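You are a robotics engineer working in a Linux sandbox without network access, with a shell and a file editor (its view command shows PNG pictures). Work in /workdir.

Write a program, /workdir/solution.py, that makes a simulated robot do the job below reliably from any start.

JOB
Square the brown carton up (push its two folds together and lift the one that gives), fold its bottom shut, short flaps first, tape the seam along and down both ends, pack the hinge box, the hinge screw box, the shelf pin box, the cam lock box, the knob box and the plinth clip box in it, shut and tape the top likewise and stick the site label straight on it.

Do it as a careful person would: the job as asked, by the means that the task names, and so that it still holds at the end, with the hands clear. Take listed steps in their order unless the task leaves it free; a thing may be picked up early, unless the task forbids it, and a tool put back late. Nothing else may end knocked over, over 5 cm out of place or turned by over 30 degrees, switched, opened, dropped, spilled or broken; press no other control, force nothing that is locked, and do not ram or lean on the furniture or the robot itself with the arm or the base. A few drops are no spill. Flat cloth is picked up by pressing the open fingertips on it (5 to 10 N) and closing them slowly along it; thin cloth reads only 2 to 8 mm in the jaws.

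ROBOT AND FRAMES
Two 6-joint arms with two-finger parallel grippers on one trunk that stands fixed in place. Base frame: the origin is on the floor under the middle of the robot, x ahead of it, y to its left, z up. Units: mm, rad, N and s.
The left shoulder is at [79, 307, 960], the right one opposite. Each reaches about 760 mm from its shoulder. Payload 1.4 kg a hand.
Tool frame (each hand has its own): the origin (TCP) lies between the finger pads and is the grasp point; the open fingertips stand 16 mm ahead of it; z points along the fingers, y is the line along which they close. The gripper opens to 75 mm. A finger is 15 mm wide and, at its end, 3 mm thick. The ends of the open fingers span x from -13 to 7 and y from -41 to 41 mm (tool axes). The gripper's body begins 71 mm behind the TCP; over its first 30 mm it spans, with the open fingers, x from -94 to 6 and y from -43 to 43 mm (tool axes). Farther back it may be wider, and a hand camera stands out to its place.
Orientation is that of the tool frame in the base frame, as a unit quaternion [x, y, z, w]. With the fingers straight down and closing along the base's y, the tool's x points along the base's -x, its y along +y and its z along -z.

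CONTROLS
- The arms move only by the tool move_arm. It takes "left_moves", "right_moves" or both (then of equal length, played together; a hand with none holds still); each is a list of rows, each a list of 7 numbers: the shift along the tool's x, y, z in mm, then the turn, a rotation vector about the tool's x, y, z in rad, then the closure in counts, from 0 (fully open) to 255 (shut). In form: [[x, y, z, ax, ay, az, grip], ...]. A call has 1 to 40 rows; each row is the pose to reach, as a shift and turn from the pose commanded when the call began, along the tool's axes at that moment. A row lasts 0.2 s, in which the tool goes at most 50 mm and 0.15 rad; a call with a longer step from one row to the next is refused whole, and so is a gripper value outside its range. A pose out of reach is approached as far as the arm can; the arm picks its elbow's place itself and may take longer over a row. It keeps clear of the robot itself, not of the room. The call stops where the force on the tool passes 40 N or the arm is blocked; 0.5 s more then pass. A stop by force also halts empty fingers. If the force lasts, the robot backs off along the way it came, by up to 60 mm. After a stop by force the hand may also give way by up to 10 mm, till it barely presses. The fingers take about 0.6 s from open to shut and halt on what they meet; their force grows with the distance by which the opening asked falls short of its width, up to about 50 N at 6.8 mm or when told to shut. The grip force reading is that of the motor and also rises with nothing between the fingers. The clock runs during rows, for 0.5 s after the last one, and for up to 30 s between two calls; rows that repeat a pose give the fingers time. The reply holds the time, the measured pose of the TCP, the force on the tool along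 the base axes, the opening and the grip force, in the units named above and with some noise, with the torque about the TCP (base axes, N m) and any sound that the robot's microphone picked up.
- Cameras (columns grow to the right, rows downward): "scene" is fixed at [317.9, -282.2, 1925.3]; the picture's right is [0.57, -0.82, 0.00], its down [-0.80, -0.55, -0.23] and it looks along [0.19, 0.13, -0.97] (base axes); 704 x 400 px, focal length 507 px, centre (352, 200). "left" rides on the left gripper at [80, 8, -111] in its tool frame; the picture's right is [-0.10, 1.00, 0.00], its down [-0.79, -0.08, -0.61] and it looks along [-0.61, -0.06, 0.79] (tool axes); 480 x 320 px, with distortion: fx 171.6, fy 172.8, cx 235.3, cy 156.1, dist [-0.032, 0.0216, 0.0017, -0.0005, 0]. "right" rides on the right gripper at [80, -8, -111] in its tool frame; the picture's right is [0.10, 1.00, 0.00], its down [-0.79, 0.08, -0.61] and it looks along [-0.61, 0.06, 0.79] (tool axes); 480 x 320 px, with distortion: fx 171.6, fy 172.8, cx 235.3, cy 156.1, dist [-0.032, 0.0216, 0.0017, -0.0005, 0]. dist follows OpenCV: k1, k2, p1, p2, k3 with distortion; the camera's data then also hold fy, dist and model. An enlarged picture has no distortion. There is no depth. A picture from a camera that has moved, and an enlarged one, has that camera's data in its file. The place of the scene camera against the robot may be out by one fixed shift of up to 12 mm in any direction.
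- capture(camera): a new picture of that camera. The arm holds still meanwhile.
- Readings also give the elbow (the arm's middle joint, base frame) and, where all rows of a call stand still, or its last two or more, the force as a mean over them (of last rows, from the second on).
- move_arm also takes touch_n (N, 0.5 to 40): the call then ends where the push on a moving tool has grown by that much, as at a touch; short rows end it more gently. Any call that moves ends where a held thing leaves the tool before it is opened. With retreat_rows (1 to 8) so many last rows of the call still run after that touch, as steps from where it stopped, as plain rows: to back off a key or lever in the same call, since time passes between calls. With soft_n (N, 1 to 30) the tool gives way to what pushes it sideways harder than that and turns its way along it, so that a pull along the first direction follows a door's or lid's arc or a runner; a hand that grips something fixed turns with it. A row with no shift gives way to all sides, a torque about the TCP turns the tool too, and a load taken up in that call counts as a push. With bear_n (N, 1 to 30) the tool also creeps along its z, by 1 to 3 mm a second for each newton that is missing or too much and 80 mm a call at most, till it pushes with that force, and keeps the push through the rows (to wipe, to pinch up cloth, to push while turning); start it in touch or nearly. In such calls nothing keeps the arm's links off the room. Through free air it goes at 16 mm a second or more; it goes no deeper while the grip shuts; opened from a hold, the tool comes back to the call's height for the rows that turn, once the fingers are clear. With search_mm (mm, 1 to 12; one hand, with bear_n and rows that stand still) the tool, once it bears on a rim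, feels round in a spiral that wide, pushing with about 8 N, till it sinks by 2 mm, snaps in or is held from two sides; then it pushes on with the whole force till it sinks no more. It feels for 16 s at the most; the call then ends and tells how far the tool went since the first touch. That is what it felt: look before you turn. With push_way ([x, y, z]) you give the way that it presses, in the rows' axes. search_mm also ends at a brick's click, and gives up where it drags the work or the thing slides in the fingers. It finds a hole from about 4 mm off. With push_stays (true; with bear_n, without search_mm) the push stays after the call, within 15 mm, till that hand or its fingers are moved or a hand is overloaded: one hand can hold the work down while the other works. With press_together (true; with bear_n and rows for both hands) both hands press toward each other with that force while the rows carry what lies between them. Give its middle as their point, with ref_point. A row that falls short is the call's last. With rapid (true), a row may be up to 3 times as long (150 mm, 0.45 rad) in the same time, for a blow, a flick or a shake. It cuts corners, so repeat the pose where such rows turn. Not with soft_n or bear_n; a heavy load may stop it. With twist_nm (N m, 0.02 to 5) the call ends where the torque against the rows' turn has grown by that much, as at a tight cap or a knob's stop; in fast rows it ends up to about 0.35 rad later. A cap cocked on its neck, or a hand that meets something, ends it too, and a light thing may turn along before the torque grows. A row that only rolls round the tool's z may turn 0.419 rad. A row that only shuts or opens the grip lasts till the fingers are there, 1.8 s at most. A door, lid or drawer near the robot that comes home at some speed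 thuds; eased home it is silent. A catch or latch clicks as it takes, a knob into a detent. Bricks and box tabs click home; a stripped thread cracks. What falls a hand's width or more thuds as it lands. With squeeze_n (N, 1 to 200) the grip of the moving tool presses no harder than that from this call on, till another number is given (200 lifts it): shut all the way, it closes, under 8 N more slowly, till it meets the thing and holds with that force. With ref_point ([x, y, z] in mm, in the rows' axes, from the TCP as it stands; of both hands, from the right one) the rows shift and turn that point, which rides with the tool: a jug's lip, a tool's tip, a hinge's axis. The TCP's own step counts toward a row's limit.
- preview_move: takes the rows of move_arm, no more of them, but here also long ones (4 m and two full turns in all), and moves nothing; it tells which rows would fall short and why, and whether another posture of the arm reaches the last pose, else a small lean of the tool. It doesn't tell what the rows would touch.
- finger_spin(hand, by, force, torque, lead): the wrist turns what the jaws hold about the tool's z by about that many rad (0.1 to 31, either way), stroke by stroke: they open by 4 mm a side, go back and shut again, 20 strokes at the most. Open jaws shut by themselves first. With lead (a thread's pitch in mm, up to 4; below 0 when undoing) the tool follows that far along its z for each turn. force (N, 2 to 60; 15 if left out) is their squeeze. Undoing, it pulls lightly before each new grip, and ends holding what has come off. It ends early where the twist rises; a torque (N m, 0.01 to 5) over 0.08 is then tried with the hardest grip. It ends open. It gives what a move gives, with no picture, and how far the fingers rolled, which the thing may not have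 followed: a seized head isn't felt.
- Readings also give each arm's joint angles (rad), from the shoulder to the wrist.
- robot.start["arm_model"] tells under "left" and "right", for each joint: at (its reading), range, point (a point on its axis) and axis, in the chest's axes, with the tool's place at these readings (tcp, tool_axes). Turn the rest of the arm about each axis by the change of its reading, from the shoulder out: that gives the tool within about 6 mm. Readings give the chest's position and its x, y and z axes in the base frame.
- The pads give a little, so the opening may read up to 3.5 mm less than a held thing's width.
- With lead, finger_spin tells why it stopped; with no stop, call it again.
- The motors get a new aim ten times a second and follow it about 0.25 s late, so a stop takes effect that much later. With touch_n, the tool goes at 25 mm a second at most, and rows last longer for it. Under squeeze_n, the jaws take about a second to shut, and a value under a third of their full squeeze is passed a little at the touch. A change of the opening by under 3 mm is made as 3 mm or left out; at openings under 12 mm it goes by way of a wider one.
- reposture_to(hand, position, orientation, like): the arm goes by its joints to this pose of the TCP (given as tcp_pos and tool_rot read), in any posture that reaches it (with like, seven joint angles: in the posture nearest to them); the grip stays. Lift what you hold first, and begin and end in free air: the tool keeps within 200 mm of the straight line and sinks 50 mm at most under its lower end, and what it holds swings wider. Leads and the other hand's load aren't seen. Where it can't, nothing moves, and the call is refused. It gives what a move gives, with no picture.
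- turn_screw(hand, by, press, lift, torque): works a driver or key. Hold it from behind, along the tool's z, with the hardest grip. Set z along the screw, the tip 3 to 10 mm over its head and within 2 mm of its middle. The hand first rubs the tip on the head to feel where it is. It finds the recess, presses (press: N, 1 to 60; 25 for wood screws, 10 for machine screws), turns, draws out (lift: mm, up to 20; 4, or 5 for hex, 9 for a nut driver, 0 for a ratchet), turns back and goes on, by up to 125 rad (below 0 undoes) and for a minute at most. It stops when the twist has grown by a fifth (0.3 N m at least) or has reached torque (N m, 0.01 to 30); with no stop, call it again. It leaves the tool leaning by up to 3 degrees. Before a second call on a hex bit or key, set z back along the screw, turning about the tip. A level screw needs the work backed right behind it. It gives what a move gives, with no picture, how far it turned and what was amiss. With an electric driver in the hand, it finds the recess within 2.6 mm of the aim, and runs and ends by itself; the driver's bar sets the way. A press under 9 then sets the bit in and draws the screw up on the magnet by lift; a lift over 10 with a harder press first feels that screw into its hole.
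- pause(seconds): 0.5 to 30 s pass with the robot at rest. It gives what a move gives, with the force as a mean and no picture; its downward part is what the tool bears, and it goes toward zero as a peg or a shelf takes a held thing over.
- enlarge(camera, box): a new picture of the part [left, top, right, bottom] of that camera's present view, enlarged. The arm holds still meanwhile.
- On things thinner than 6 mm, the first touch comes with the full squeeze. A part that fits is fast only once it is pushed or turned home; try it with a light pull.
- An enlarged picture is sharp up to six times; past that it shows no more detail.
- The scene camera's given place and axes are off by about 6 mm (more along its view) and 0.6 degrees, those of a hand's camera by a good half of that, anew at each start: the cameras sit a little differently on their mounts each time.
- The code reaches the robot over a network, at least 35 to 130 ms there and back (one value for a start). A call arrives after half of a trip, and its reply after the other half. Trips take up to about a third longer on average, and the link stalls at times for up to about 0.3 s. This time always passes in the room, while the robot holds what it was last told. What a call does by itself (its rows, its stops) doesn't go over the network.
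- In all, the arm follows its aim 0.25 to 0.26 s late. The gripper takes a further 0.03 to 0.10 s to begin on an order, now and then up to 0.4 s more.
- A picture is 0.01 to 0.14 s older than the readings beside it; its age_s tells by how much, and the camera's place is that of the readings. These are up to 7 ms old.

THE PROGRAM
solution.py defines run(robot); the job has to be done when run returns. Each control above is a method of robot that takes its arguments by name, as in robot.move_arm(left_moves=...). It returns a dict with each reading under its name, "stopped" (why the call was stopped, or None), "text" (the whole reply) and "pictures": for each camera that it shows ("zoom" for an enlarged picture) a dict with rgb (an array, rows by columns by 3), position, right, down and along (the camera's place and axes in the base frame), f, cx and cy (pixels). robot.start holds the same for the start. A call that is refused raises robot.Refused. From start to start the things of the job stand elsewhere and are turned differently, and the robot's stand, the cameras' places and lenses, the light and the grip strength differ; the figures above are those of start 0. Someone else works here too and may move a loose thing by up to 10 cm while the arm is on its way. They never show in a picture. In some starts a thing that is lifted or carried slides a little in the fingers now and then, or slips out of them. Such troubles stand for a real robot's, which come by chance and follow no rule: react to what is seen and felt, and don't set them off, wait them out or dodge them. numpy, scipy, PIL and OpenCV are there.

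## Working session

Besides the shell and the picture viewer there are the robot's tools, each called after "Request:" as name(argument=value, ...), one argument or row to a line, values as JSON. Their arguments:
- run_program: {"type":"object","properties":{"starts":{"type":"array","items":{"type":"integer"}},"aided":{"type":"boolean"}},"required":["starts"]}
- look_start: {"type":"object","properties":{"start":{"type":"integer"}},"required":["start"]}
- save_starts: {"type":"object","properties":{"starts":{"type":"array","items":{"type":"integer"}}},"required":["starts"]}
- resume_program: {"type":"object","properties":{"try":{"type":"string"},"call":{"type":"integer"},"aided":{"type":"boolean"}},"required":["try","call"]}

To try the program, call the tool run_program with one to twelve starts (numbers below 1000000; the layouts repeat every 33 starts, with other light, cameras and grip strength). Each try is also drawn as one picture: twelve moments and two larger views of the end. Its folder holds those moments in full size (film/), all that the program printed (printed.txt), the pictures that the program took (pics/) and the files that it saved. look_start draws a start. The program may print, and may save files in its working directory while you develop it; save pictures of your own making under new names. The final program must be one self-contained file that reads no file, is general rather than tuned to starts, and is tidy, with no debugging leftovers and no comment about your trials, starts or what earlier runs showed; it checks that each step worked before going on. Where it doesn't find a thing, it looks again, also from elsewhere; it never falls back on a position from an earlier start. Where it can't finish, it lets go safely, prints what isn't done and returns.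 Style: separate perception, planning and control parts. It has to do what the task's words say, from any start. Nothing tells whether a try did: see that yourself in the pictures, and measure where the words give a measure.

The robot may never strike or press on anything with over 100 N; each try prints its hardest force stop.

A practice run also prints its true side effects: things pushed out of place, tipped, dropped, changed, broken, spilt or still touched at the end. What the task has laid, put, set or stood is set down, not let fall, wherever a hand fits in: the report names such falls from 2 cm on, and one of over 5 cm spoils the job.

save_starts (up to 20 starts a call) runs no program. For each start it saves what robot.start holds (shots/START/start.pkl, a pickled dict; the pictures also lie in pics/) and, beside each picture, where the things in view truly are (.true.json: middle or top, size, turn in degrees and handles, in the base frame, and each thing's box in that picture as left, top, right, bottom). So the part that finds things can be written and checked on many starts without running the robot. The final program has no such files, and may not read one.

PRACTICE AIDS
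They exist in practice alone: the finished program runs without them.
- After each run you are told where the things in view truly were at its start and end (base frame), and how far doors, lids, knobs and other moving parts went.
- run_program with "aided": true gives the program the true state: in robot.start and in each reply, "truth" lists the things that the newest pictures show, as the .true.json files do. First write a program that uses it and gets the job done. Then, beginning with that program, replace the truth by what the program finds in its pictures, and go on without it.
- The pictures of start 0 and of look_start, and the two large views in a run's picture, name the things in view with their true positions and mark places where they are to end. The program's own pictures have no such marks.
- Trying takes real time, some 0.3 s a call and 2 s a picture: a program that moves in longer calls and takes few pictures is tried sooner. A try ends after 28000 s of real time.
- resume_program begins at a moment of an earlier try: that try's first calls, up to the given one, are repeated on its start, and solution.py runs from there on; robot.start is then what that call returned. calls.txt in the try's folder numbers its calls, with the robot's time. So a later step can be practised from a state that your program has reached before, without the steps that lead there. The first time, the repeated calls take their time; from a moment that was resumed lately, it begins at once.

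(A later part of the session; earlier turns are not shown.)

```bash
cd /workdir/dev; cat e_things.py
```

```text
# ======================================================================================
# Perception: the things of the job
# ======================================================================================

TABLE_HEIGHT = 740.0


class Thing:
    """Something on the table. Its place is a level frame on the table, or None while unknown."""

    colours = ()
    spacing, grid, enough, vaguest, height_doubt = 4.0, 3.0, 0.45, 2.0, 0.1
    strays, turns = 140, np.arange(-48, 49, 8) * DEG
    loose, fallen, taken_from, other_states = True, False, None, ()

    def __init__(self, name, solids=()):
        self.name, self.shape, self.place = name, list(solids), None

    @property
    def home(self):
        return self.taken_from or self.place

    def solids(self):
        """Convex solids, as corners in the frame of its place, that make up what is seen of it."""
        return self.shape

    def corners(self):
        return self.place @ np.vstack(self.solids())

    def blocks(self):
        corners = np.vstack(self.solids())
        return [Block(self.place, corners.min(0), corners.max(0))]

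    def supposed(self, **changes):
        """A copy of it as it would be after these changes."""
        twin = copy.copy(self)
        vars(twin).update(changes)
        return twin

    def fell(self, place):
        """It has got out of a hand, and lies at about this place."""
        self.loose, self.fallen, self.place = True, True, place

    def evidence(self, view):
        return view.likeness(*self.colours)

    def fit(self, sights, frame):
        def solids_of(values):
            x, y, yaw, z = values
            return [Pose.flat(x, y, z, yaw) @ solid for solid in self.solids()]
        return fit_shape(sights, solids_of, (*frame.p[:2], frame.yaw, frame.p[2]), (30, 30, 0.5, self.height_doubt),
                         spacing=self.spacing)

    def adopt(self, values, height):
        self.place = Pose.flat(*values[:2], height, values[2])

    def sights(self, views):
        return [(view, self.evidence(view)) for view in views]

    def spot(self, views, centre, half, yaws):
        """Search a wide part of the table and take the best match as its rough place; False if there is none."""
        score, place = search_shape(self.sights(views), self.solids(), centre, half, yaws, 1.5 * self.grid)[0]
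        self.place = place if score > 0.0 else None
        self.last = round(score, 2)  # dev
        return self.place is not None

    def more_seeds(self, seeds):
        """Further places to start a fit from, if those that the search liked best gave no good one."""
        return [self.place]

    def locate(self, views, centre, half, yaws):
        """Search the views round a point of the table; take the best fit, if there is one, and return it."""
        sights = self.sights(views)
        found = search_shape(sights, self.solids(), centre, half, yaws, self.grid)
        seeds = [frame for score, frame in found if score > 0.05]
        fits = [self.fit(sights, frame) for frame in seeds[:3]]
        if all(fit.agreement < 0.8 for fit in fits):
            fits += [self.fit(sights, frame) for frame in self.more_seeds(seeds)]
        last = [round(float(x), 2) for x in (found[0][0], *sorted([fit.agreement for fit in fits])[-1:])]; was = self.place  # dev
        best = max(fits, key=lambda fit: fit.agreement, default=None)
        if best:
            self.adopt(best.values, centre[2])
            last += [round(best.spread[:2].max(), 1)] * bool(best.spread[:2].max() > 1.5)  # dev
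        seen(self, was, views, last, fits)  # dev
        return best


class Box(Thing):
    """A small printed box with rounded edges; x lies along its length."""

    KINDS = (("hinge box", "blue", (78, 52, 36)), ("hinge screw box", "red", (70, 46, 32)),
             ("shelf pin box", "yellow", (62, 42, 28)), ("cam lock box", "green", (74, 50, 34)),
             ("knob box", "black", (76, 46, 38)), ("plinth clip box", "orange", (68, 44, 34)))
    WEIGHT = 1.0
    turns, faintest, height_doubt, failures = np.arange(-90, 90, 15) * DEG, 0.45, 2.0, ()

    def __init__(self, name, colour, size):
        super().__init__(name)
        self.colours = (colour,)
        self.length, self.width, self.height = size

    @property
    def other_states(self):
        """It may have rolled over, and after a fall it may stand on its end."""
        short, middle, long = sorted((self.length, self.width, self.height))
        sizes = [(long, middle, short), (long, short, middle), *[(middle, short, long)] * self.fallen]
        return [self.supposed(length=length, width=width, height=height)
                for length, width, height in sizes if height != self.height]

    def solids(self):
        half = vec(self.length, self.width, self.height) / 2 - 0.75
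        return [cuboid(-half, half) + EZ * self.height / 2]

    def evidence(self, view):
        """Its colour, with the gaps that its print leaves filled."""
        colour = super().evidence(view)
        filled = np.zeros_like(colour)
        for outline in cv2.findContours((colour > 0.6).astype(np.uint8), cv2.RETR_EXTERNAL, cv2.CHAIN_APPROX_SIMPLE)[0]:
            if self.radius(view, outline) < 70:
                fill_hull(filled, outline[:, 0], 0.8)
        return np.maximum(colour, filled)

    @staticmethod
    def radius(view, outline):
        """How large an outline in a view is at the height of the boxes."""
        middle, radius = cv2.minEnclosingCircle(outline)
        return radius * view.mm_per_pixel(view.at_height(middle, TABLE_HEIGHT + 30))

    def single_out(self, views, centre, half, yaws):
        """Of the patches of its colour, take the one that has its outline; False if none has."""
        unvisited, fits = [(view, np.minimum(evidence, 0.9)) for view, evidence in self.sights(views)], []
        while len(fits) < 5 and all(fit.agreement < 0.7 for fit in fits):
            _, self.place = search_shape(unvisited, self.solids(), centre, half, yaws, 1.5 * self.grid)[0]
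            for view, evidence in unvisited:
                fill_hull(evidence, view.project(self.corners()), 0.3)
            middle = self.corners().mean(0)
            nearest = sorted(views, key=lambda view: (not view.sees(middle), view.mm_per_pixel(middle)))
            fits.append(self.locate(nearest[:5], self.place.p, (25, 25), yaws))
        best = max(fits, key=lambda fit: fit.agreement * (fit.spread[:2].max() < self.vaguest))
        self.adopt(best.values, centre[2])
        self.last = [f'{fit.agreement:.2f}' for fit in fits]  # dev
        return best.agreement > self.enough

    def ends(self):
        """Its place, and the same turned end for end."""
        return self.place, self.place @ Pose.flat(0, 0, 0, math.pi)

    def load(self, place):
        """The box as the load of a hand in whose tool frame it has this place."""
        middle, half = EZ * self.height / 2, vec(self.length, self.width, 0) / 2 - 14
        centres = middle + half * list(itertools.product((-1, 0, 1), (-1, 1), [0]))
        return Load(placed(place, balls_at(centres, self.height / 2 + 3)), self.WEIGHT, place @ middle)

    def missing_from(self, view):
        """True if its place is open to view and it isn't there."""
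        pixels = view.project(plane_grid(self.place.moved(EZ * self.height), (self.length / 2.5, self.width / 2.5), 4))
        seen = sample(view.hidden, pixels, 1.0) < 0.5
        return seen.mean() > 0.3 and sample(self.evidence(view), pixels)[seen].mean() < self.faintest


class DarkBox(Box):
    """The black box. Shadows can be as dark, but their edges are soft."""

    lookalikes, faintest = (), 0.25

    def evidence(self, view):
        """Darkness against the table round it, unclipped so that sharp edges stand out, with its print filled in."""
        red, blue, light = view.tone
        grey = ramp(np.hypot(red, blue), 0.25, 0.12)
        table = np.percentile(np.append(light[(grey > 0.9) & (view.hidden < 0.5)], 0), 70)
        dark = (grey * np.clip(np.clip(table, -0.5, 0) - light, 0, 1.6)).astype(np.float32)
        for corners in self.lookalikes:
            fill_hull(dark, view.project(corners), 0.0)
        filled = np.zeros_like(dark)
        for level in (0.3, 0.6):
            for outline in cv2.findContours((dark > level).astype(np.uint8), cv2.RETR_LIST, cv2.CHAIN_APPROX_SIMPLE)[0]:
                if cv2.contourArea(outline, oriented=True) > 0 and self.radius(view, outline) < 32:
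                    fill_hull(filled, outline[:, 0], 0.9)
        return np.maximum(dark, filled)

    def more_seeds(self, seeds):
        shifts = (0, 0, 0), (0, 15, 0), (0, -15, 0), (17, 0, 0), (-17, 0, 0)
        return [self.place, *(seed.stepped(shift) for seed in seeds for shift in shifts)]


# A part of the carton's inside that is taken, in the carton's frame: its middle, its top and its length along y.
Filling = collections.namedtuple("Filling", "x y top length")


class Carton(Thing):
    """The carton. In its own frame y runs along the seam and z toward the end being worked on.

    While it lies, that end faces the robot. Its spread is the angle between its walls, and its
    flaps are the angles of the left, right, near and far flap of that end. That end is taped
    once tape holds its long flaps, and sealed once a whole strip lies on it.
    """

    HALF_LENGTH, HALF_WIDTH, HALF_HEIGHT, FLAP = 122.0, 87.0, 51.0, 85.0
    LEFT, RIGHT, NEAR, FAR = range(4)
    STILL_FLAT = 10 * DEG
    contents = ()
    colours = ("brown",)
    spacing, grid = 8.0, 5.0

    def __init__(self):
        super().__init__("carton")
        self.lying, self.taped, self.sealed, self.other_end_shut = True, False, False, False
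        self.spread, self.flaps = 2 * DEG, np.zeros(4)
        self.doubt = np.full(5, 0.01)

    def depth(self):
        """From the middle of its walls to its other end."""
        return self.HALF_HEIGHT + (2 if self.other_end_shut else self.FLAP)

    def middle(self):
        """Its own frame, in that of its place."""
        if self.lying:
            return Pose((0, 0, 4 + 85 * math.sin(self.spread)), turn(EY, -math.pi / 2))
        return Pose((0, 0, self.depth()))

    def base(self):
        """While it lies: the frame under the middle of the wall that rests on the table."""
        return self.place.stepped((0, 85 * math.cos(self.spread), 0))

    def opened(self, spread, shift):
        """While it lies: how it would be with another spread, and shifted to the right."""
        return self.supposed(spread=spread, place=self.base().stepped((0, -shift - 85 * math.cos(spread), 0)))

    def laid_down(self, edge):
        """How it would lie with its shut end away from the robot and the end of its lowest flap at this frame."""
        return self.supposed(lying=True, taped=False, sealed=False, other_end_shut=True, spread=math.pi - self.spread,
                             flaps=np.zeros(4), place=edge.stepped((self.FLAP + self.HALF_HEIGHT, 0, 0)))

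    def standing(self, place, other_end_shut):
        return self.supposed(lying=False, spread=math.pi / 2, place=place, other_end_shut=other_end_shut)

    def top(self):
        """While it stands: the frame at the middle of the long flaps' creases."""
        return self.place.stepped((0, 0, self.depth() + self.HALF_HEIGHT))

    def crease(self, flap):
        """While it stands: the frame at the middle of a flap's crease, turned like its wall."""
        across, along = self.spans()
        x, y, _ = (along, -along, -across, across)[flap]
        short = flap in (self.LEFT, self.RIGHT)
        return self.top() @ Pose.flat(x, y, -4 * short, (self.spread - math.pi / 2) * short)

    def spans(self):
        """From its middle to the far wall and to the left wall."""
        sine = math.sin(self.spread)
        return vec(2 + 84 * sine, -85 * math.cos(self.spread), 0), EY * (120 + sine)

    def panels(self):
        """Each wall with its two flaps: their frames in that of its place, and two corners of each."""
        across, along = self.spans()
        for centre, half, height, flap in zip((along, -along, -across, across), (across, -across, along, -along),
                                              (47, 47, 51, 51), self.flaps):
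            wall, width = self.middle() @ Pose.aimed(centre, EZ, half), np.linalg.norm(half)
            leaf = (3 - width, -2, 0), (width - 3, 2, self.FLAP)
            yield wall, (-width, -2, -height), (width, 2, height)
            yield wall @ Pose((0, 0, height), turn(EX, flap)), *leaf
            yield wall @ Pose((0, 0, -height), turn(EX, math.pi / (1 + self.other_end_shut))), *leaf

    def solids(self):
        return [frame @ cuboid(low, high) for frame, low, high in self.panels()]

    def blocks(self):
        """Its panels; till it is shut, also its flaps where they would be had they sprung up again."""
        panels = list(self.panels())
        if self.flaps.min() < 80 * DEG and self.flaps.max() > 20 * DEG:
            panels += list(self.supposed(flaps=np.zeros(4)).panels())[1::3]
        return [Block(self.place @ frame, low, high) for frame, low, high in panels]

    def surrounds(self, point):
        return np.all(np.abs(self.place.inv() @ point)[:2] < (self.HALF_WIDTH, self.HALF_LENGTH))

    def screens(self, eye, point):
        """The corners of each panel that may hide a point from an eye."""
        frames = [(self.place @ frame, cuboid(low, high)) for frame, low, high in self.panels()]
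        return [frame @ corners for frame, corners in frames if np.prod((frame.inv() @ [eye, point])[:, 1]) < 0]

    def looks_sprung(self, flap, views):
        """From 0 to 1: how brown it is beyond the shut carton's outline, where this flap would show if it stood up."""
        frame, low, high = list(self.supposed(flaps=np.full(4, 52 * DEG)).panels())[3 * flap + 1]
        shown = [np.zeros(150)]
        for view in views:
            beyond = np.zeros_like(view.hidden)
            fill_hull(beyond, view.project(self.place @ frame @ cuboid(low, high)))
            fill_hull(beyond, view.project(self.supposed(flaps=np.full(4, 78 * DEG)).corners()), 0.0)
            shown.append(self.evidence(view)[beyond > view.hidden])
        return np.concatenate(shown).mean()

    def shown_angle(self, flap, views):
        """The angle at which a flap best fills the brown beyond the rest of the carton; in doubt, the known one."""
        angles = np.append(self.flaps[flap], vec(0, 12, 24, 36, 62) * DEG)
        merits, others = 450.0 * (angles == angles[0]), self.solids()
        del others[3 * flap + 1]
        for view, brown in self.sights(views):
            scale, rest = view.mm_per_pixel(self.crease(flap).p + EZ * 45), np.zeros_like(brown)
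            for solid in others:
                fill_hull(rest, view.project(self.place @ solid))
            beyond = ndimage.maximum_filter(rest, 2 * round(4 / scale) + 1) + view.hidden < 0.5
            for k, angle in enumerate(angles):
                leaf, covered = self.supposed(flaps=np.full(4, angle)).solids()[3 * flap + 1], np.zeros_like(brown)
                fill_hull(covered, view.project(self.place @ leaf))
                merits[k] += np.sum((brown - 0.7) * covered * beyond) * scale ** 2
        return angles[np.argmax(merits)]

    def balls(self):
        """Small balls all over its board, in the base frame."""
        shares = np.array(list(itertools.product(np.linspace(0, 1, 7), [0.5], (0, 0.5, 1))))
        grids = [self.place @ frame @ (low * (1 - shares) + high * shares) for frame, low, high in self.panels()]
        return balls_at(np.vstack(grids), 3.0)

    def fit(self, sights, frame):
        def solids_of(values):
            place = Pose.flat(*values[:2], frame.p[2], values[2])
            return [place @ solid for solid in self.supposed(spread=values[3], flaps=values[4:]).solids()]
        return fit_shape(sights, solids_of, (*frame.p[:2], frame.yaw, self.spread, *self.flaps),
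                         (30, 30, 0.3, *self.doubt), (20, 12, 6, 3), self.spacing)

    def adopt(self, values, height):
        super().adopt(values, height)
        self.spread, self.flaps = values[3], values[4:]


class Gun(Thing):
    """The tape gun, lying on its plate; x runs from its handle to its head."""

    MIDDLE_HEIGHT, HANDLE_Y = 30.0, -20.0
    ROLL, ROLL_RADIUS, ROLLER = vec(31.5, 5, 30), 53.0, vec(136, -55.5, 30)
    WEIGHT, BALANCE = 4.6, vec(10, 0, 30)
    width = 22.0
    colours = ("scarlet", "amber")
    spacing, grid, vaguest, height_doubt = 6.0, 4.0, 2.5, 4.0
    strays, turns = 330, np.arange(-180, 180, 9) * DEG

    def __init__(self):
        roll = np.vstack([ring(self.ROLL_RADIUS, 24) + self.ROLL + EZ * z for z in (-24, 24.5)])
        super().__init__("tape gun", [roll, cuboid((-156, -31, 18), (-31, -9, 45))])

    @classmethod
    def load(cls, place):
        """The gun as the load of a hand in whose tool frame it has this place."""
        balls = [balls_at(ring(26, 6) + cls.ROLL, 33), balls_at([cls.ROLLER + EZ * z for z in (-16, 0, 16)], 14),
                 [(100, -35, 22, 20)], balls_at([(x, cls.HANDLE_Y, 30) for x in range(-50, -150, -30)], 18)]
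        return Load(placed(place, np.vstack(balls)), cls.WEIGHT, place @ cls.BALANCE)

    @classmethod
    def in_hand(cls, view, place):
        """The gun's place in the tool frame, going by its red hub in a view that is given in that frame.

        From the place given it may have turned about the pads and slid along itself.
        """
        hub, red = ring(35.5, 24) + cls.ROLL + EZ * 26, view.rgb[..., 0] + np.float32(1)

        def slid(values):
            return Pose(np.zeros(3), turn(EY, values[2])) @ place.stepped((*values[:2], 0))

        fit = fit_shape([(view, view.likeness("scarlet") * red / ndimage.maximum_filter(red, 15))],
                        lambda values: [slid(values) @ hub], np.zeros(3), (10, 4, 0.2), (25, 16, 10, 6, 3), 3.0)
        log('   held', fit.values[:2], fit.values[2] / DEG, fit.agreement, 'roller', place.inv() @ slid(fit.values) @ cls.ROLLER - cls.ROLLER)  # dev
        return slid(fit.values) if fit.agreement > 0.5 else place

    def blocks(self):
        return [Block(self.place, (-158, -32, 0), (-20, 0, 46)), Block(self.place, (-20, -45, 0), (82, 57, 58)),
                Block(self.place, (80, -70, 0), (150, -20, 58))]


class Label(Thing):
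    """The site label on its feeder; x runs along it, away from its free end."""

    HEIGHT = 75.0
    FEEDER = (-34, -61, 0), (86, 61, 75)
    PINCH, FREE_LENGTH = vec(-39, 0, 75), 94.0
    width, enough = 0.5, 0.5

    def __init__(self):
        super().__init__("site label", [cuboid((-57, -38, self.HEIGHT), (57, 38, self.HEIGHT + 0.3))])

    def evidence(self, view):
        """White paper, with its print filled in."""
        red, blue, light = view.tone
        paper = ramp(light, -0.45, 0.15) * ramp(np.hypot(red, blue), 0.25, 0.15)
        size = 2 * round(3.0 / view.mm_per_pixel(view.at_height(view.size / 2, 800))) + 1
        return cv2.morphologyEx(paper.astype(np.float32), cv2.MORPH_CLOSE, np.ones((min(size, 21),) * 2, np.uint8))

    def blocks(self):
        return [Block(self.place, (-57, -38, 70), (0, 38, 76))]

    @staticmethod
    def droop(pitch):
        """The slope (degrees) at which it hangs from fingers of this pitch."""
        return pitch + 14 * math.cos(pitch * DEG)

    def load(self, place):
        """The label as the load of a hand in whose tool frame it has this place."""
        centres = [self.PINCH + (x, y, -x / 2) for x in (20, 60) for y in (-20, 20)]
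        return Load(placed(place, balls_at(centres, 28)), 0.01)


class HangingLabel(Label):
    """The label as it hangs in a curve from fingers of some pitch."""

    enough, vaguest, height_doubt = 0.7, 5.0, 2.0

    def __init__(self, place, pitch):
        super().__init__()
        self.place, self.shape = place, []
        start = Pose(self.PINCH, turn(EY, pitch * DEG)) @ (-18, 0, 0)
        for length, bend in ((28, 0), (32, 12), (54, 18)):
            strip = Pose(start, turn(EY, (pitch + bend * math.cos(pitch * DEG)) * DEG))
            self.shape.append(strip @ cuboid((0, -38, 0), (length, 38, 0.3)))
            start = strip @ (length, 0, 0)

    def sights(self, views):
        """Only from above does it stand out against what is behind it."""
        above = self.corners()[:, 2].max() + 60
        return super().sights([view for view in views if view.pose.p[2] > above] or views)


class Card(Thing):
    """The leaning instruction card, known by its brown drawings; x points to its back."""

    LEAN = Pose((0, 0, 0), turn(EY, 27 * DEG))
    DRAWINGS = ((148, 226), (49, 234), (-52, 237), (-151, 239),
                (148, 142), (49, 145), (-52, 135), (100, 53), (-102, 49))
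    grid = 4.0

    def __init__(self):
        disc = Pose.aimed((0, 0, 0), EX, EY) @ ring(28)
        super().__init__("instruction card", [self.LEAN @ (disc + (0, y, z)) for y, z in self.DRAWINGS])

    def evidence(self, view):
        red, blue, _ = view.tone
        return (ramp(red, 0.02, 0.06) * ramp(blue, -0.03, -0.09)).astype(np.float32)

    def blocks(self):
        return [Block(self.place @ self.LEAN, (-5, -215, 0), (60, 215, 302))]


def table_colour(views, height):
    """The colour of the table: the commonest light grey where the work lies."""
    colours = []
    for view in views:
        pixels = view.project(plane_grid(Pose((500, -170, height)), (130, 420), 6))
        colours.append(sample(view.rgb, pixels)[sample(view.hidden, pixels, 1.0) < 0.1].astype(float))
    colours = np.vstack(colours)
    return np.median(colours[(np.ptp(colours, axis=1) < 0.27 * colours.max(1)) & (colours.max(1) > 60)], 0)


def table_edge(views, height, things):
    """The x of the table's near edge: the line, near the nearest thing, at which plain table ends in most views."""
    nearest = min(thing.corners()[:, 0].min() + 35 * isinstance(thing, Carton) for thing in things)
    points = plane_grid(Pose((nearest - 45, -150, height)), (55, 450), 2)
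    steps = np.zeros(points.shape[1])
    for view in views:
        pixels, hidden = view.project(points), view.hidden.copy()
        for thing in things:
            fill_hull(hidden, view.project(thing.corners()))
        red, blue, light = tone = np.array([sample(part.astype(np.float32), pixels) for part in view.tone])
        plain = ndimage.minimum_filter1d(sample(hidden, pixels, 1.0) < 0.1, 9, axis=1)
        plain &= np.roll((np.hypot(red, blue) < 0.08) & (np.abs(light) < 0.4), -5, axis=1)
        change = np.sum(np.clip(ndimage.gaussian_filter1d(tone, 1.0, axis=2, order=1), -0.03, 0.03) * plain, 1)
        steps += np.sqrt(np.linalg.norm(change, axis=0))
    return points[0, np.argmax(steps), 0]


class World:
    """What is known of the table and the things on it."""

    def __init__(self):
        self.height, self.edge, self.leftmost = TABLE_HEIGHT, 170.0, 0.0
        self.carton, self.gun, self.label, self.card = Carton(), Gun(), Label(), Card()
        self.boxes = [(DarkBox if "black" in kind else Box)(*kind) for kind in Box.KINDS]
        self.surveyed = False

    def things(self):
        things = (self.carton, self.gun, self.label, self.card, *self.boxes)
        return [thing for thing in things if thing.place and thing.loose]

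    def loose_boxes(self):
        return [box for box in self.boxes if box.loose]

    def blocks(self, *without):
        """Everything that the arms have to keep clear of; before the survey, all that might be there."""
        table, names = Pose((0, 0, self.height)), [thing.name for thing in without]
        blocks = [Block(table, (170, -1100, -60), (1100, 700, 0 if self.surveyed else 95)), *STAND]
        if self.label.place:
            blocks += [Block(self.label.home, *Label.FEEDER)]
        if not self.card.place:
            blocks += [Block(table, (580, -600, 0), (1000, 150, 280))]
        return blocks + [block for thing in self.things() if thing.name not in names for block in thing.blocks()]
```

```bash
cd /workdir/dev; sed -n 1,380p p_skills.py
```

```text
# ======================================================================================
# Control: the steps of the job
# ======================================================================================

class Skill:
    """What all steps of the job have in common."""

    def __init__(self, job):
        self.job, self.rig, self.world, self.eyes, self.planner = job, job.rig, job.world, job.eyes, job.planner
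        self.carton, self.gun, self.left, self.right = job.world.carton, job.world.gun, job.rig.left, job.rig.right

    def approach(self, thing, *manoeuvres, among_boxes=False):
        """Go to where the manoeuvres begin, look at the thing once more and shift them to match."""
        before, middle = thing.place, thing.corners().mean(0)
        log('plan', *map(dm, manoeuvres))  # dev
        if ease_of_all(*manoeuvres) < 0:
            raise Trouble(f"the hands have no room to work on the {thing.name}")
        self.line_up(manoeuvres, middle)
        stood = [hand.aim for hand in self.rig.hands.values()]
        self.confirm(thing)
        if among_boxes and self.eyes.boxes_moved():
            raise Trouble("a box is not where it was")
        if stood != [hand.aim for hand in self.rig.hands.values()]:
            self.line_up(manoeuvres, middle)
        return [each.varied(frame=thing.place @ before.inv() @ each.frame) for each in manoeuvres]

    def confirm(self, thing):
        """Locate a thing once more; it should be about where it was."""
        before = thing.place
        self.eyes.find(thing)
        shift, angle = before.gap(thing.place)
        if shift > 12 or angle > 6 * DEG:
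            raise Trouble(f"the {thing.name} is not where it was")

    def line_up(self, manoeuvres, point):
        """Take the hands to where the manoeuvres begin; an idle hand gives way and watches a point."""
        first, second = (self.rig.hands[side] for side in (manoeuvres[0].side, other(manoeuvres[0].side)))
        if not second.busy:
            self.eyes.give_way(second, point, manoeuvres[0].balls(first.arm))
        for manoeuvre in manoeuvres:
            self.rig.travel(self.rig.hands[manoeuvre.side], manoeuvre.outline()[0], self.world.blocks())

    def together(self, plans, speed, steps_of):
        self.rig.move(speed, settle=2, **{plan.side: steps_of(plan) for plan in plans})

    def slide(self, thing, *plans):
        """Press fingertips on a thing and draw it over the table."""
        plans = self.approach(thing, *plans)
        self.together(plans, 60, lambda plan: [plan.at(0, 0), plan.at(0, 0, 6)])
        self.together(plans, 60, lambda plan: [plan.at(0, 0, 6, 1.7), plan.at(1, 0, 6, 2.3)])
        thing.place = plans[0].goal @ plans[0].frame.inv() @ thing.place
        self.together(plans, 60, lambda plan: [plan.at(1, 0, 6), plan.at(1, 0), plan.at(1, 50)])

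    def look_at_carton(self, spread_doubt=1.0, flap_doubt=3.0, **expected):
        """Locate the carton, whose spread and flaps may differ by so many degrees from what is expected."""
        vars(self.carton).update(expected, doubt=np.append(spread_doubt, np.broadcast_to(flap_doubt, 4)) * DEG)
        self.eyes.find(self.carton)
        self.carton.doubt = np.minimum(self.carton.doubt, 3 * DEG)
        carton_truth()  # dev

    def pinch(self, hand, step, way_back, squeeze=Grasp.squeeze):
        """Shut the fingers on a flap; a stiff one that is bent forces a light grip open."""
        self.rig.move(20, settle=4, squeeze_n=squeeze, **{hand.side: step})
        if not 1.5 < hand.gap < 7:
            self.rig.move(100, **{hand.side: [40.0, 40.0, *way_back]})
            raise Trouble("the fingers missed the flap")

    def pick(self, thing, grasp, up):
        """Take hold of a thing and lift it; returns the grasp as it was made."""
        return self.lift(thing, self.seize(thing, grasp), up)

    def seize(self, thing, grasp):
        grasp, = self.approach(thing, grasp)
        hand = self.rig.hands[grasp.side]
        self.rig.move(60, settle=1, **{hand.side: grasp.at(0, grasp.opening)})
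        self.rig.move(15, settle=4, squeeze_n=grasp.squeeze, **{hand.side: grasp.at(0, SHUT)})
        if not hand.holds(thing):
            self.rig.move(**{hand.side: [grasp.opening] * 3 + grasp.outline()[:1]})
            raise Trouble(f"the fingers did not close on the {thing.name} as they should")
        thing.taken_from, thing.loose = thing.home, False
        hand.take(thing, grasp)
        return grasp

    def lift(self, thing, grasp, up):
        hand = self.rig.hands[grasp.side]
        self.rig.move(70, **{hand.side: grasp.at(up, SHUT)})
        st('lifted', [hand.side])  # dev
        if not hand.holds(thing):
            raise Trouble(f"the {thing.name} slipped out of the fingers")
        return grasp

    def put(self, thing, grasp):
        """From above the grasp's frame: set the thing down there, rise and see that it lies there."""
        hand = self.rig.hands[grasp.side]
        self.rig.move(70, settle=2, **{hand.side: grasp.at(-1, SHUT)})
        hand.set_free()
        thing.loose, thing.place = True, grasp.frame
        self.rig.move(**{hand.side: [grasp.at(0, SHUT), *[grasp.opening] * 3, grasp.outline()[0]]})
        self.eyes.find(thing)

    def bring(self, thing, grasp):
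        self.rig.travel(self.rig.hands[grasp.side], grasp.at(grasp.rise, SHUT), self.world.blocks())
        self.put(thing, grasp)

    def recover(self, hands):
        """After a trouble: stop pushing, back off, and put what is still held back where it was taken."""
        for hand in hands:
            if hand.thing and not hand.holds(hand.thing):
                hand.thing.fell(hand.place_of_load(self.world.height))
                hand.set_free()
        self.rig.stop_pushing(hands)
        empty = [hand for hand in hands if not hand.thing]
        for hand in empty:
            self.rig.let_go(hand)
        for hand in hands:
            if hand.thing:
                self.put_back(hand, empty)

    def put_back(self, hand, idle_hands):
        """Put what a hand holds where it was taken, or else lower it till it rests on something."""
        for _ in range(2):
            with contextlib.suppress(Trouble):
                self.bring(hand.thing, hand.grasp)
            if not hand.thing:
                return
            self.eyes.clear_away(idle_hands)
        with contextlib.suppress(Trouble):
            drop = hand.at.p[2] - self.world.height - 25
            self.rig.move(25, touch_n=12, **{hand.side: hand.at.moved(-EZ * drop)})
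        hand.thing.fell(hand.place_of_load(self.world.height))
        self.rig.let_go(hand)


class Squarer(Skill):
    """Opens the flat carton into a square tube."""

    def __init__(self, job):
        super().__init__(job)
        self.height, self.push, self.good_enough = 8.5, 18.0, Planner.GOOD

    def square(self):
        while self.carton.spread < Carton.STILL_FLAT and self.make_room():
            pass
        anchor, fork, _ = self.planner.squaring()
        fork, anchor = self.approach(self.carton, fork, anchor, among_boxes=True)
        self.rig.move(80, left=anchor.landing(), right=fork.entry())
        if self.carton.spread < Carton.STILL_FLAT:
            self.pop(anchor, fork)
        self.overbend(anchor, fork)
        self.look_at_carton(15)
        if self.carton.spread < 82 * DEG:
            raise Trouble("the carton springs back")

    def look_again(self):
        """After a trouble the carton may stand open by any angle."""
        self.carton.doubt = vec(10, 1, 1, 1, 1) * DEG
        self.carton.other_states = [self.carton.opened(spread * DEG, 0) for spread in (2, 20, 40, 65, 90)]
        self.eyes.find(self.carton)
        self.carton.doubt = np.minimum(self.carton.doubt, 2 * DEG)

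    def make_room(self):
        """Move the gun and the flat carton if the hands need it; True if the carton should be judged again."""
        gun_place, carton_place = self.planner.making_room(self.good_enough)
        if gun_place:
            self.job.taper.lay_gun(gun_place)
        if carton_place:
            self.slide(self.carton, *self.planner.sliding(carton_place))
            self.look_at_carton(1, 0.5)
        self.good_enough /= 3
        return carton_place and self.good_enough > 0.04

    def bend(self, anchor, fork, spreads, **state):
        pushes = [max(0.0, fork.force(spread)[0] - 1.5) for spread in spreads]
        self.rig.move(80, settle=2, left=[anchor.at(0, 0, push, 8, **state) for push in pushes],
                      right=[fork.on(spread, shifted=state.get("shifted", 0), down=1) for spread in spreads])

    def pop(self, anchor, fork):
        """Push the two folds together and lift the right one; what is felt sets the next attempt."""
        _, y, z = self.meet_fold(fork)
        self.rig.move(60, left=anchor.at(0, 0, 7, 9), right=fork.at(y, z, 9))
        flat = self.span()
        log('   flat', flat, fork.frame.inv() @ self.right.at @ Fork.PAD_END, fork.frame.inv() @ self.left.at @ TIP_CORNER)  # dev
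        if flat > 385:
            self.rig.move(60, settle=5, left=[anchor.at(0, 0, push - 1, 10) for push in (9, self.push)],
                          right=[fork.at(y, z + 24, push, 0.5 - push / 18) for push in (9, self.push)])
        if self.span() < 380:
            self.height -= 1.5
            raise Trouble("a finger slipped over the fold")
        self.bend(anchor, fork, (20, 28, 36, 45))
        log('   span', flat - self.span())  # dev
        if not 7 < flat - self.span() < 32:
            self.height, self.push = self.height + 0.9, min(self.push + 4, 26)
            raise Trouble("the carton did not open")
        vars(self.carton).update(vars(self.carton.opened(40 * DEG, 0)))

    def span(self):
        return np.linalg.norm(self.right.at @ Fork.PAD_END - self.left.at @ TIP_CORNER)

    def meet_fold(self, fork):
        """Feel for the table, then bring the fingertip against the end of the fold; returns where it is."""
        def tip_after(*points):
            self.rig.move(40, settle=2, right=[fork.at(*point) for point in points])
            return fork.frame.inv() @ self.right.at @ Fork.PAD_END

        wanted = tip_after((-306, 8), (-306, -3, 0, -3))[2] + self.height
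        aimed = 2 * wanted - tip_after((-306, wanted), (-297, wanted))[2]
        return tip_after((-280, aimed))

    def overbend(self, anchor, fork):
        """Bend the walls well past square, since they spring back."""
        spread = max(75.0, self.carton.spread / DEG)
        self.bend(anchor, fork, np.linspace(self.carton.spread / DEG, spread, 5))
        fork = fork.seated(self.right.at, spread)
        vars(self.carton).update(vars(self.carton.opened(88 * DEG, fork.shift)))
        self.rig.move(40, 0.2, left=anchor.shifting(),
                      right=[fork.on(spread, 0.8, share, down=1) for share in (0, 0, 0.8, 1, 1)])
        self.bend(anchor, fork, (90, 100, 108), shifted=1, clear=1)
        fork = fork.seated(self.right.at, 108)
        self.rig.move(150, left=[anchor.at(0, 0, 0, 5, 1, 1), *anchor.leaving()], right=fork.on(108, 0.4, 1, down=6))
        self.rig.move(80, settle=30, right=[fork.on(each, 0.4, 1, down=5) for each in (115, 123, 131, 139)])
        easing = (135, 0), (120, 0), (105, 2), (90, 8), (85, 50)
        self.rig.move(80, right=[fork.on(each, 0, 1, off) for each, off in easing])


class Turner(Skill):
    """Stands the carton up and lays it down."""

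    def stand_up(self):
        if not self.carton.lying:
            return
        plan, = self.approach(self.carton, self.planner.standing_up(self.carton), among_boxes=True)
        self.carton.other_states = [self.carton.supposed(lying=False, place=plan.frame.stepped(plan.landing))]
        self.rig.move(100, right=plan.entry() + plan.hooking())
        self.pinch(self.right, plan.pinch(), plan.hooking()[::-1] + plan.entry()[::-1], 25)
        self.expect(self.carton.supposed(lying=False, place=plan.goal.stepped(plan.landing)))
        self.rig.move(120, settle=3, right=plan.carrying())
        self.rig.move(35, settle=2, right=plan.tipping())
        self.rig.move(80, right=plan.leaving())
        self.look_at_carton(8, 10)
        if self.carton.lying:
            raise Trouble("the carton did not stand up")

    def lay_down(self):
        if self.carton.lying:
            return
        plans = self.approach(self.carton, *self.planner.laying_down(), among_boxes=True)
        self.together(plans, 40, lambda plan: [plan.at(0, 0, off=12), plan.at(0, 0, off=-2), plan.at(0, 0, push=6)])
        self.expect(self.carton.laid_down(plans[0].goal))
        self.together(plans, 100, lambda plan: plan.lifting(6))
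        st('hang'); peek()  # dev
        self.together(plans, 80, lambda plan: plan.lowering(6))
        self.together(plans, 80, lambda plan: [plan.at(1, 90), plan.at(1, 90, off=40)])
        self.look_at_carton(2, 5)
        if not self.carton.lying:
            raise Trouble("the carton did not lie down")

    def expect(self, state):
        """The carton should get into this state, but it may stay as it is."""
        vars(self.carton).update(vars(state), other_states=(self.carton.supposed(),))

    def straighten(self):
        """Draw the standing carton back to its work place if it has strayed from there."""
        drag = self.planner.dragging()
        if drag and drag.ease > 0.2:
            drag, = self.approach(self.carton, drag)
            hand, goal = self.rig.hands[drag.side], drag.at(1, 0, SHUT).pose
            self.rig.move(100, **{hand.side: drag.at(0, 0, 45)})
            self.pinch(hand, drag.at(0, 0, SHUT), drag.outline()[:1])
            self.rig.move(40, 0.2, settle=2, **{hand.side: goal})
            self.rig.move(40, 0.2, settle=2, **{hand.side: goal @ hand.at.inv() @ goal})
            self.carton.place = drag.goal @ drag.frame.inv() @ self.carton.place
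            self.rig.move(120, **{hand.side: [goal, 45.0, 45.0, drag.outline()[-1]]})
            self.look_at_carton(3, 5)


class Folder(Skill):
    """Folds the flaps of the end that faces up, the short ones first."""

    BENT, TUCKING_SQUEEZE = 25, 32

    def look_again(self):
        """After a trouble, long flaps that nothing holds have sprung back, and any flap may be partly bent."""
        self.eyes.look_from_elsewhere(self.carton.top().p, 400)
        if self.carton.taped:
            return self.look_at_carton()
        held = self.carton.flaps[2:] / DEG
        rests = [(angle, *[38] * int(angle < self.BENT)) for angle in held - 37 * (held > 62)]
        self.tell_apart([*itertools.product(*rests), held], 6, 12)
        if self.carton.flaps[2:].max() < self.BENT * DEG:
            self.eyes.see_short_flaps()

    def tell_apart(self, cases, spread_doubt, flap_doubt):
        """Locate the carton, whose long flaps stand at about the angles of one of these cases, the likeliest first."""
        doubt = vec(spread_doubt, 3, 3, flap_doubt, flap_doubt)
        likeliest, *others = (np.append(self.carton.flaps[:2], vec(*angles) * DEG) for angles in cases)
        others = [self.carton.supposed(flaps=flaps, doubt=doubt * DEG) for flaps in others]
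        self.look_at_carton(spread_doubt, doubt[1:], flaps=likeliest, other_states=others)

    def expect(self, flap, angle):
        self.carton.flaps = np.where(np.arange(4) == flap, angle * DEG, self.carton.flaps)

    def check_bent(self, *flaps):
        if not all(map(self.is_bent, flaps)):
            raise Trouble("a flap did not stay bent")

    def is_bent(self, flap):
        return self.carton.flaps[flap] > self.BENT * DEG

    def plan(self, kind, flap, **given):
        return self.planner.suit(kind(self.carton.crease(flap), **given), self.carton)

    def bend_short_flaps(self):
        if self.is_bent(Carton.RIGHT) and self.is_bent(Carton.LEFT):
            return
        right = self.plan(RightFlap, Carton.RIGHT, start=np.clip(self.carton.flaps[Carton.RIGHT] / DEG, 0, self.BENT))
        right, left = self.approach(self.carton, right, self.plan(LeftFlap, Carton.LEFT))
        straddle = self.plan(Straddle, Carton.RIGHT, inward=1)
        log('plan', dm(straddle))  # dev
        if self.is_bent(Carton.RIGHT):
            self.rig.move(80, right=[*straddle.entry(), straddle.bracing()])
        else:
            self.rig.move(100, left=left.backing(), right=right.entry())
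            self.bend_right_flap(right)
            self.rig.move(80, right=[*right.leaving(), *straddle.entry(), straddle.bracing()])
        st('braced'); peek()  # dev
        self.check_depth(straddle, -5 if self.carton.other_end_shut else -18, straddle.leaving())
        self.expect(Carton.RIGHT, 62)
        self.rig.move(100, left=left.rising())
        rows = left.folding()
        self.rig.move(60, settle=3, left=[left.at(*row) for row in rows],
                      right=[straddle.bracing(row[2]) for row in rows])
        st('left flap'); peek()  # dev
        self.expect(Carton.LEFT, 62)
        self.rig.move(100, left=left.leaving(), right=straddle.bracing())
        if not self.carton.other_end_shut:
            self.tuck(straddle, Carton.RIGHT)
        self.rig.move(100, right=straddle.leaving())
        self.look_at_carton(4)
        self.eyes.see_short_flaps()
        self.check_bent(Carton.LEFT, Carton.RIGHT)

    def bend_right_flap(self, plan):
        """Even an attempt that fails leaves the flap leaning more."""
        self.expect(Carton.RIGHT, plan.start + 14)
        self.pinch(self.right, plan.pinch(), plan.entry()[:1])
        self.bend(self.right, plan.bending(), 60, spin=0.4)
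        self.rig.move(60, settle=3, right=plan.pushing())
        st('right flap'); peek()  # dev
        self.check_depth(plan, 5, plan.leaving())

    def check_depth(self, plan, height, way_back):
        """The right fingertips should have got below this height over the crease."""
        if (plan.frame.inv() @ self.right.at @ TIP)[2] > height:
            self.rig.move(80, right=way_back)
            raise Trouble("the right flap did not go down")

    def bend(self, hand, path, speed, **pace):
        """Lead a pinched flap along a path."""
        self.rig.move(speed, **pace, **{hand.side: path})
        st('bent', [hand.side])  # dev
        if hand.gap > 9:
            raise Trouble("the flap has twisted out of the grip")

    def tuck_left_flap(self):
        """Overbend the left flap so that it stays down by itself."""
        straddle, = self.approach(self.carton, self.plan(Straddle, Carton.LEFT, inward=-1))
        self.rig.move(80, right=[straddle.at(*row) for row in Straddle.SQUEEZING[:3]])
        st('straddle', ['right']); peek()  # dev
        self.tuck(straddle, Carton.LEFT)
        self.rig.move(100, right=straddle.leaving())
        self.look_at_carton(4)

    def tuck(self, straddle, flap):
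        path = [straddle.at(*row) for row in Straddle.SQUEEZING[3:]]
        self.rig.move(30, settle=5, squeeze_n=self.TUCKING_SQUEEZE, right=path)
        st('squeezed', ['right']); peek()  # dev
        if self.right.gap > 33:
            self.rig.move(100, right=straddle.leaving())
```

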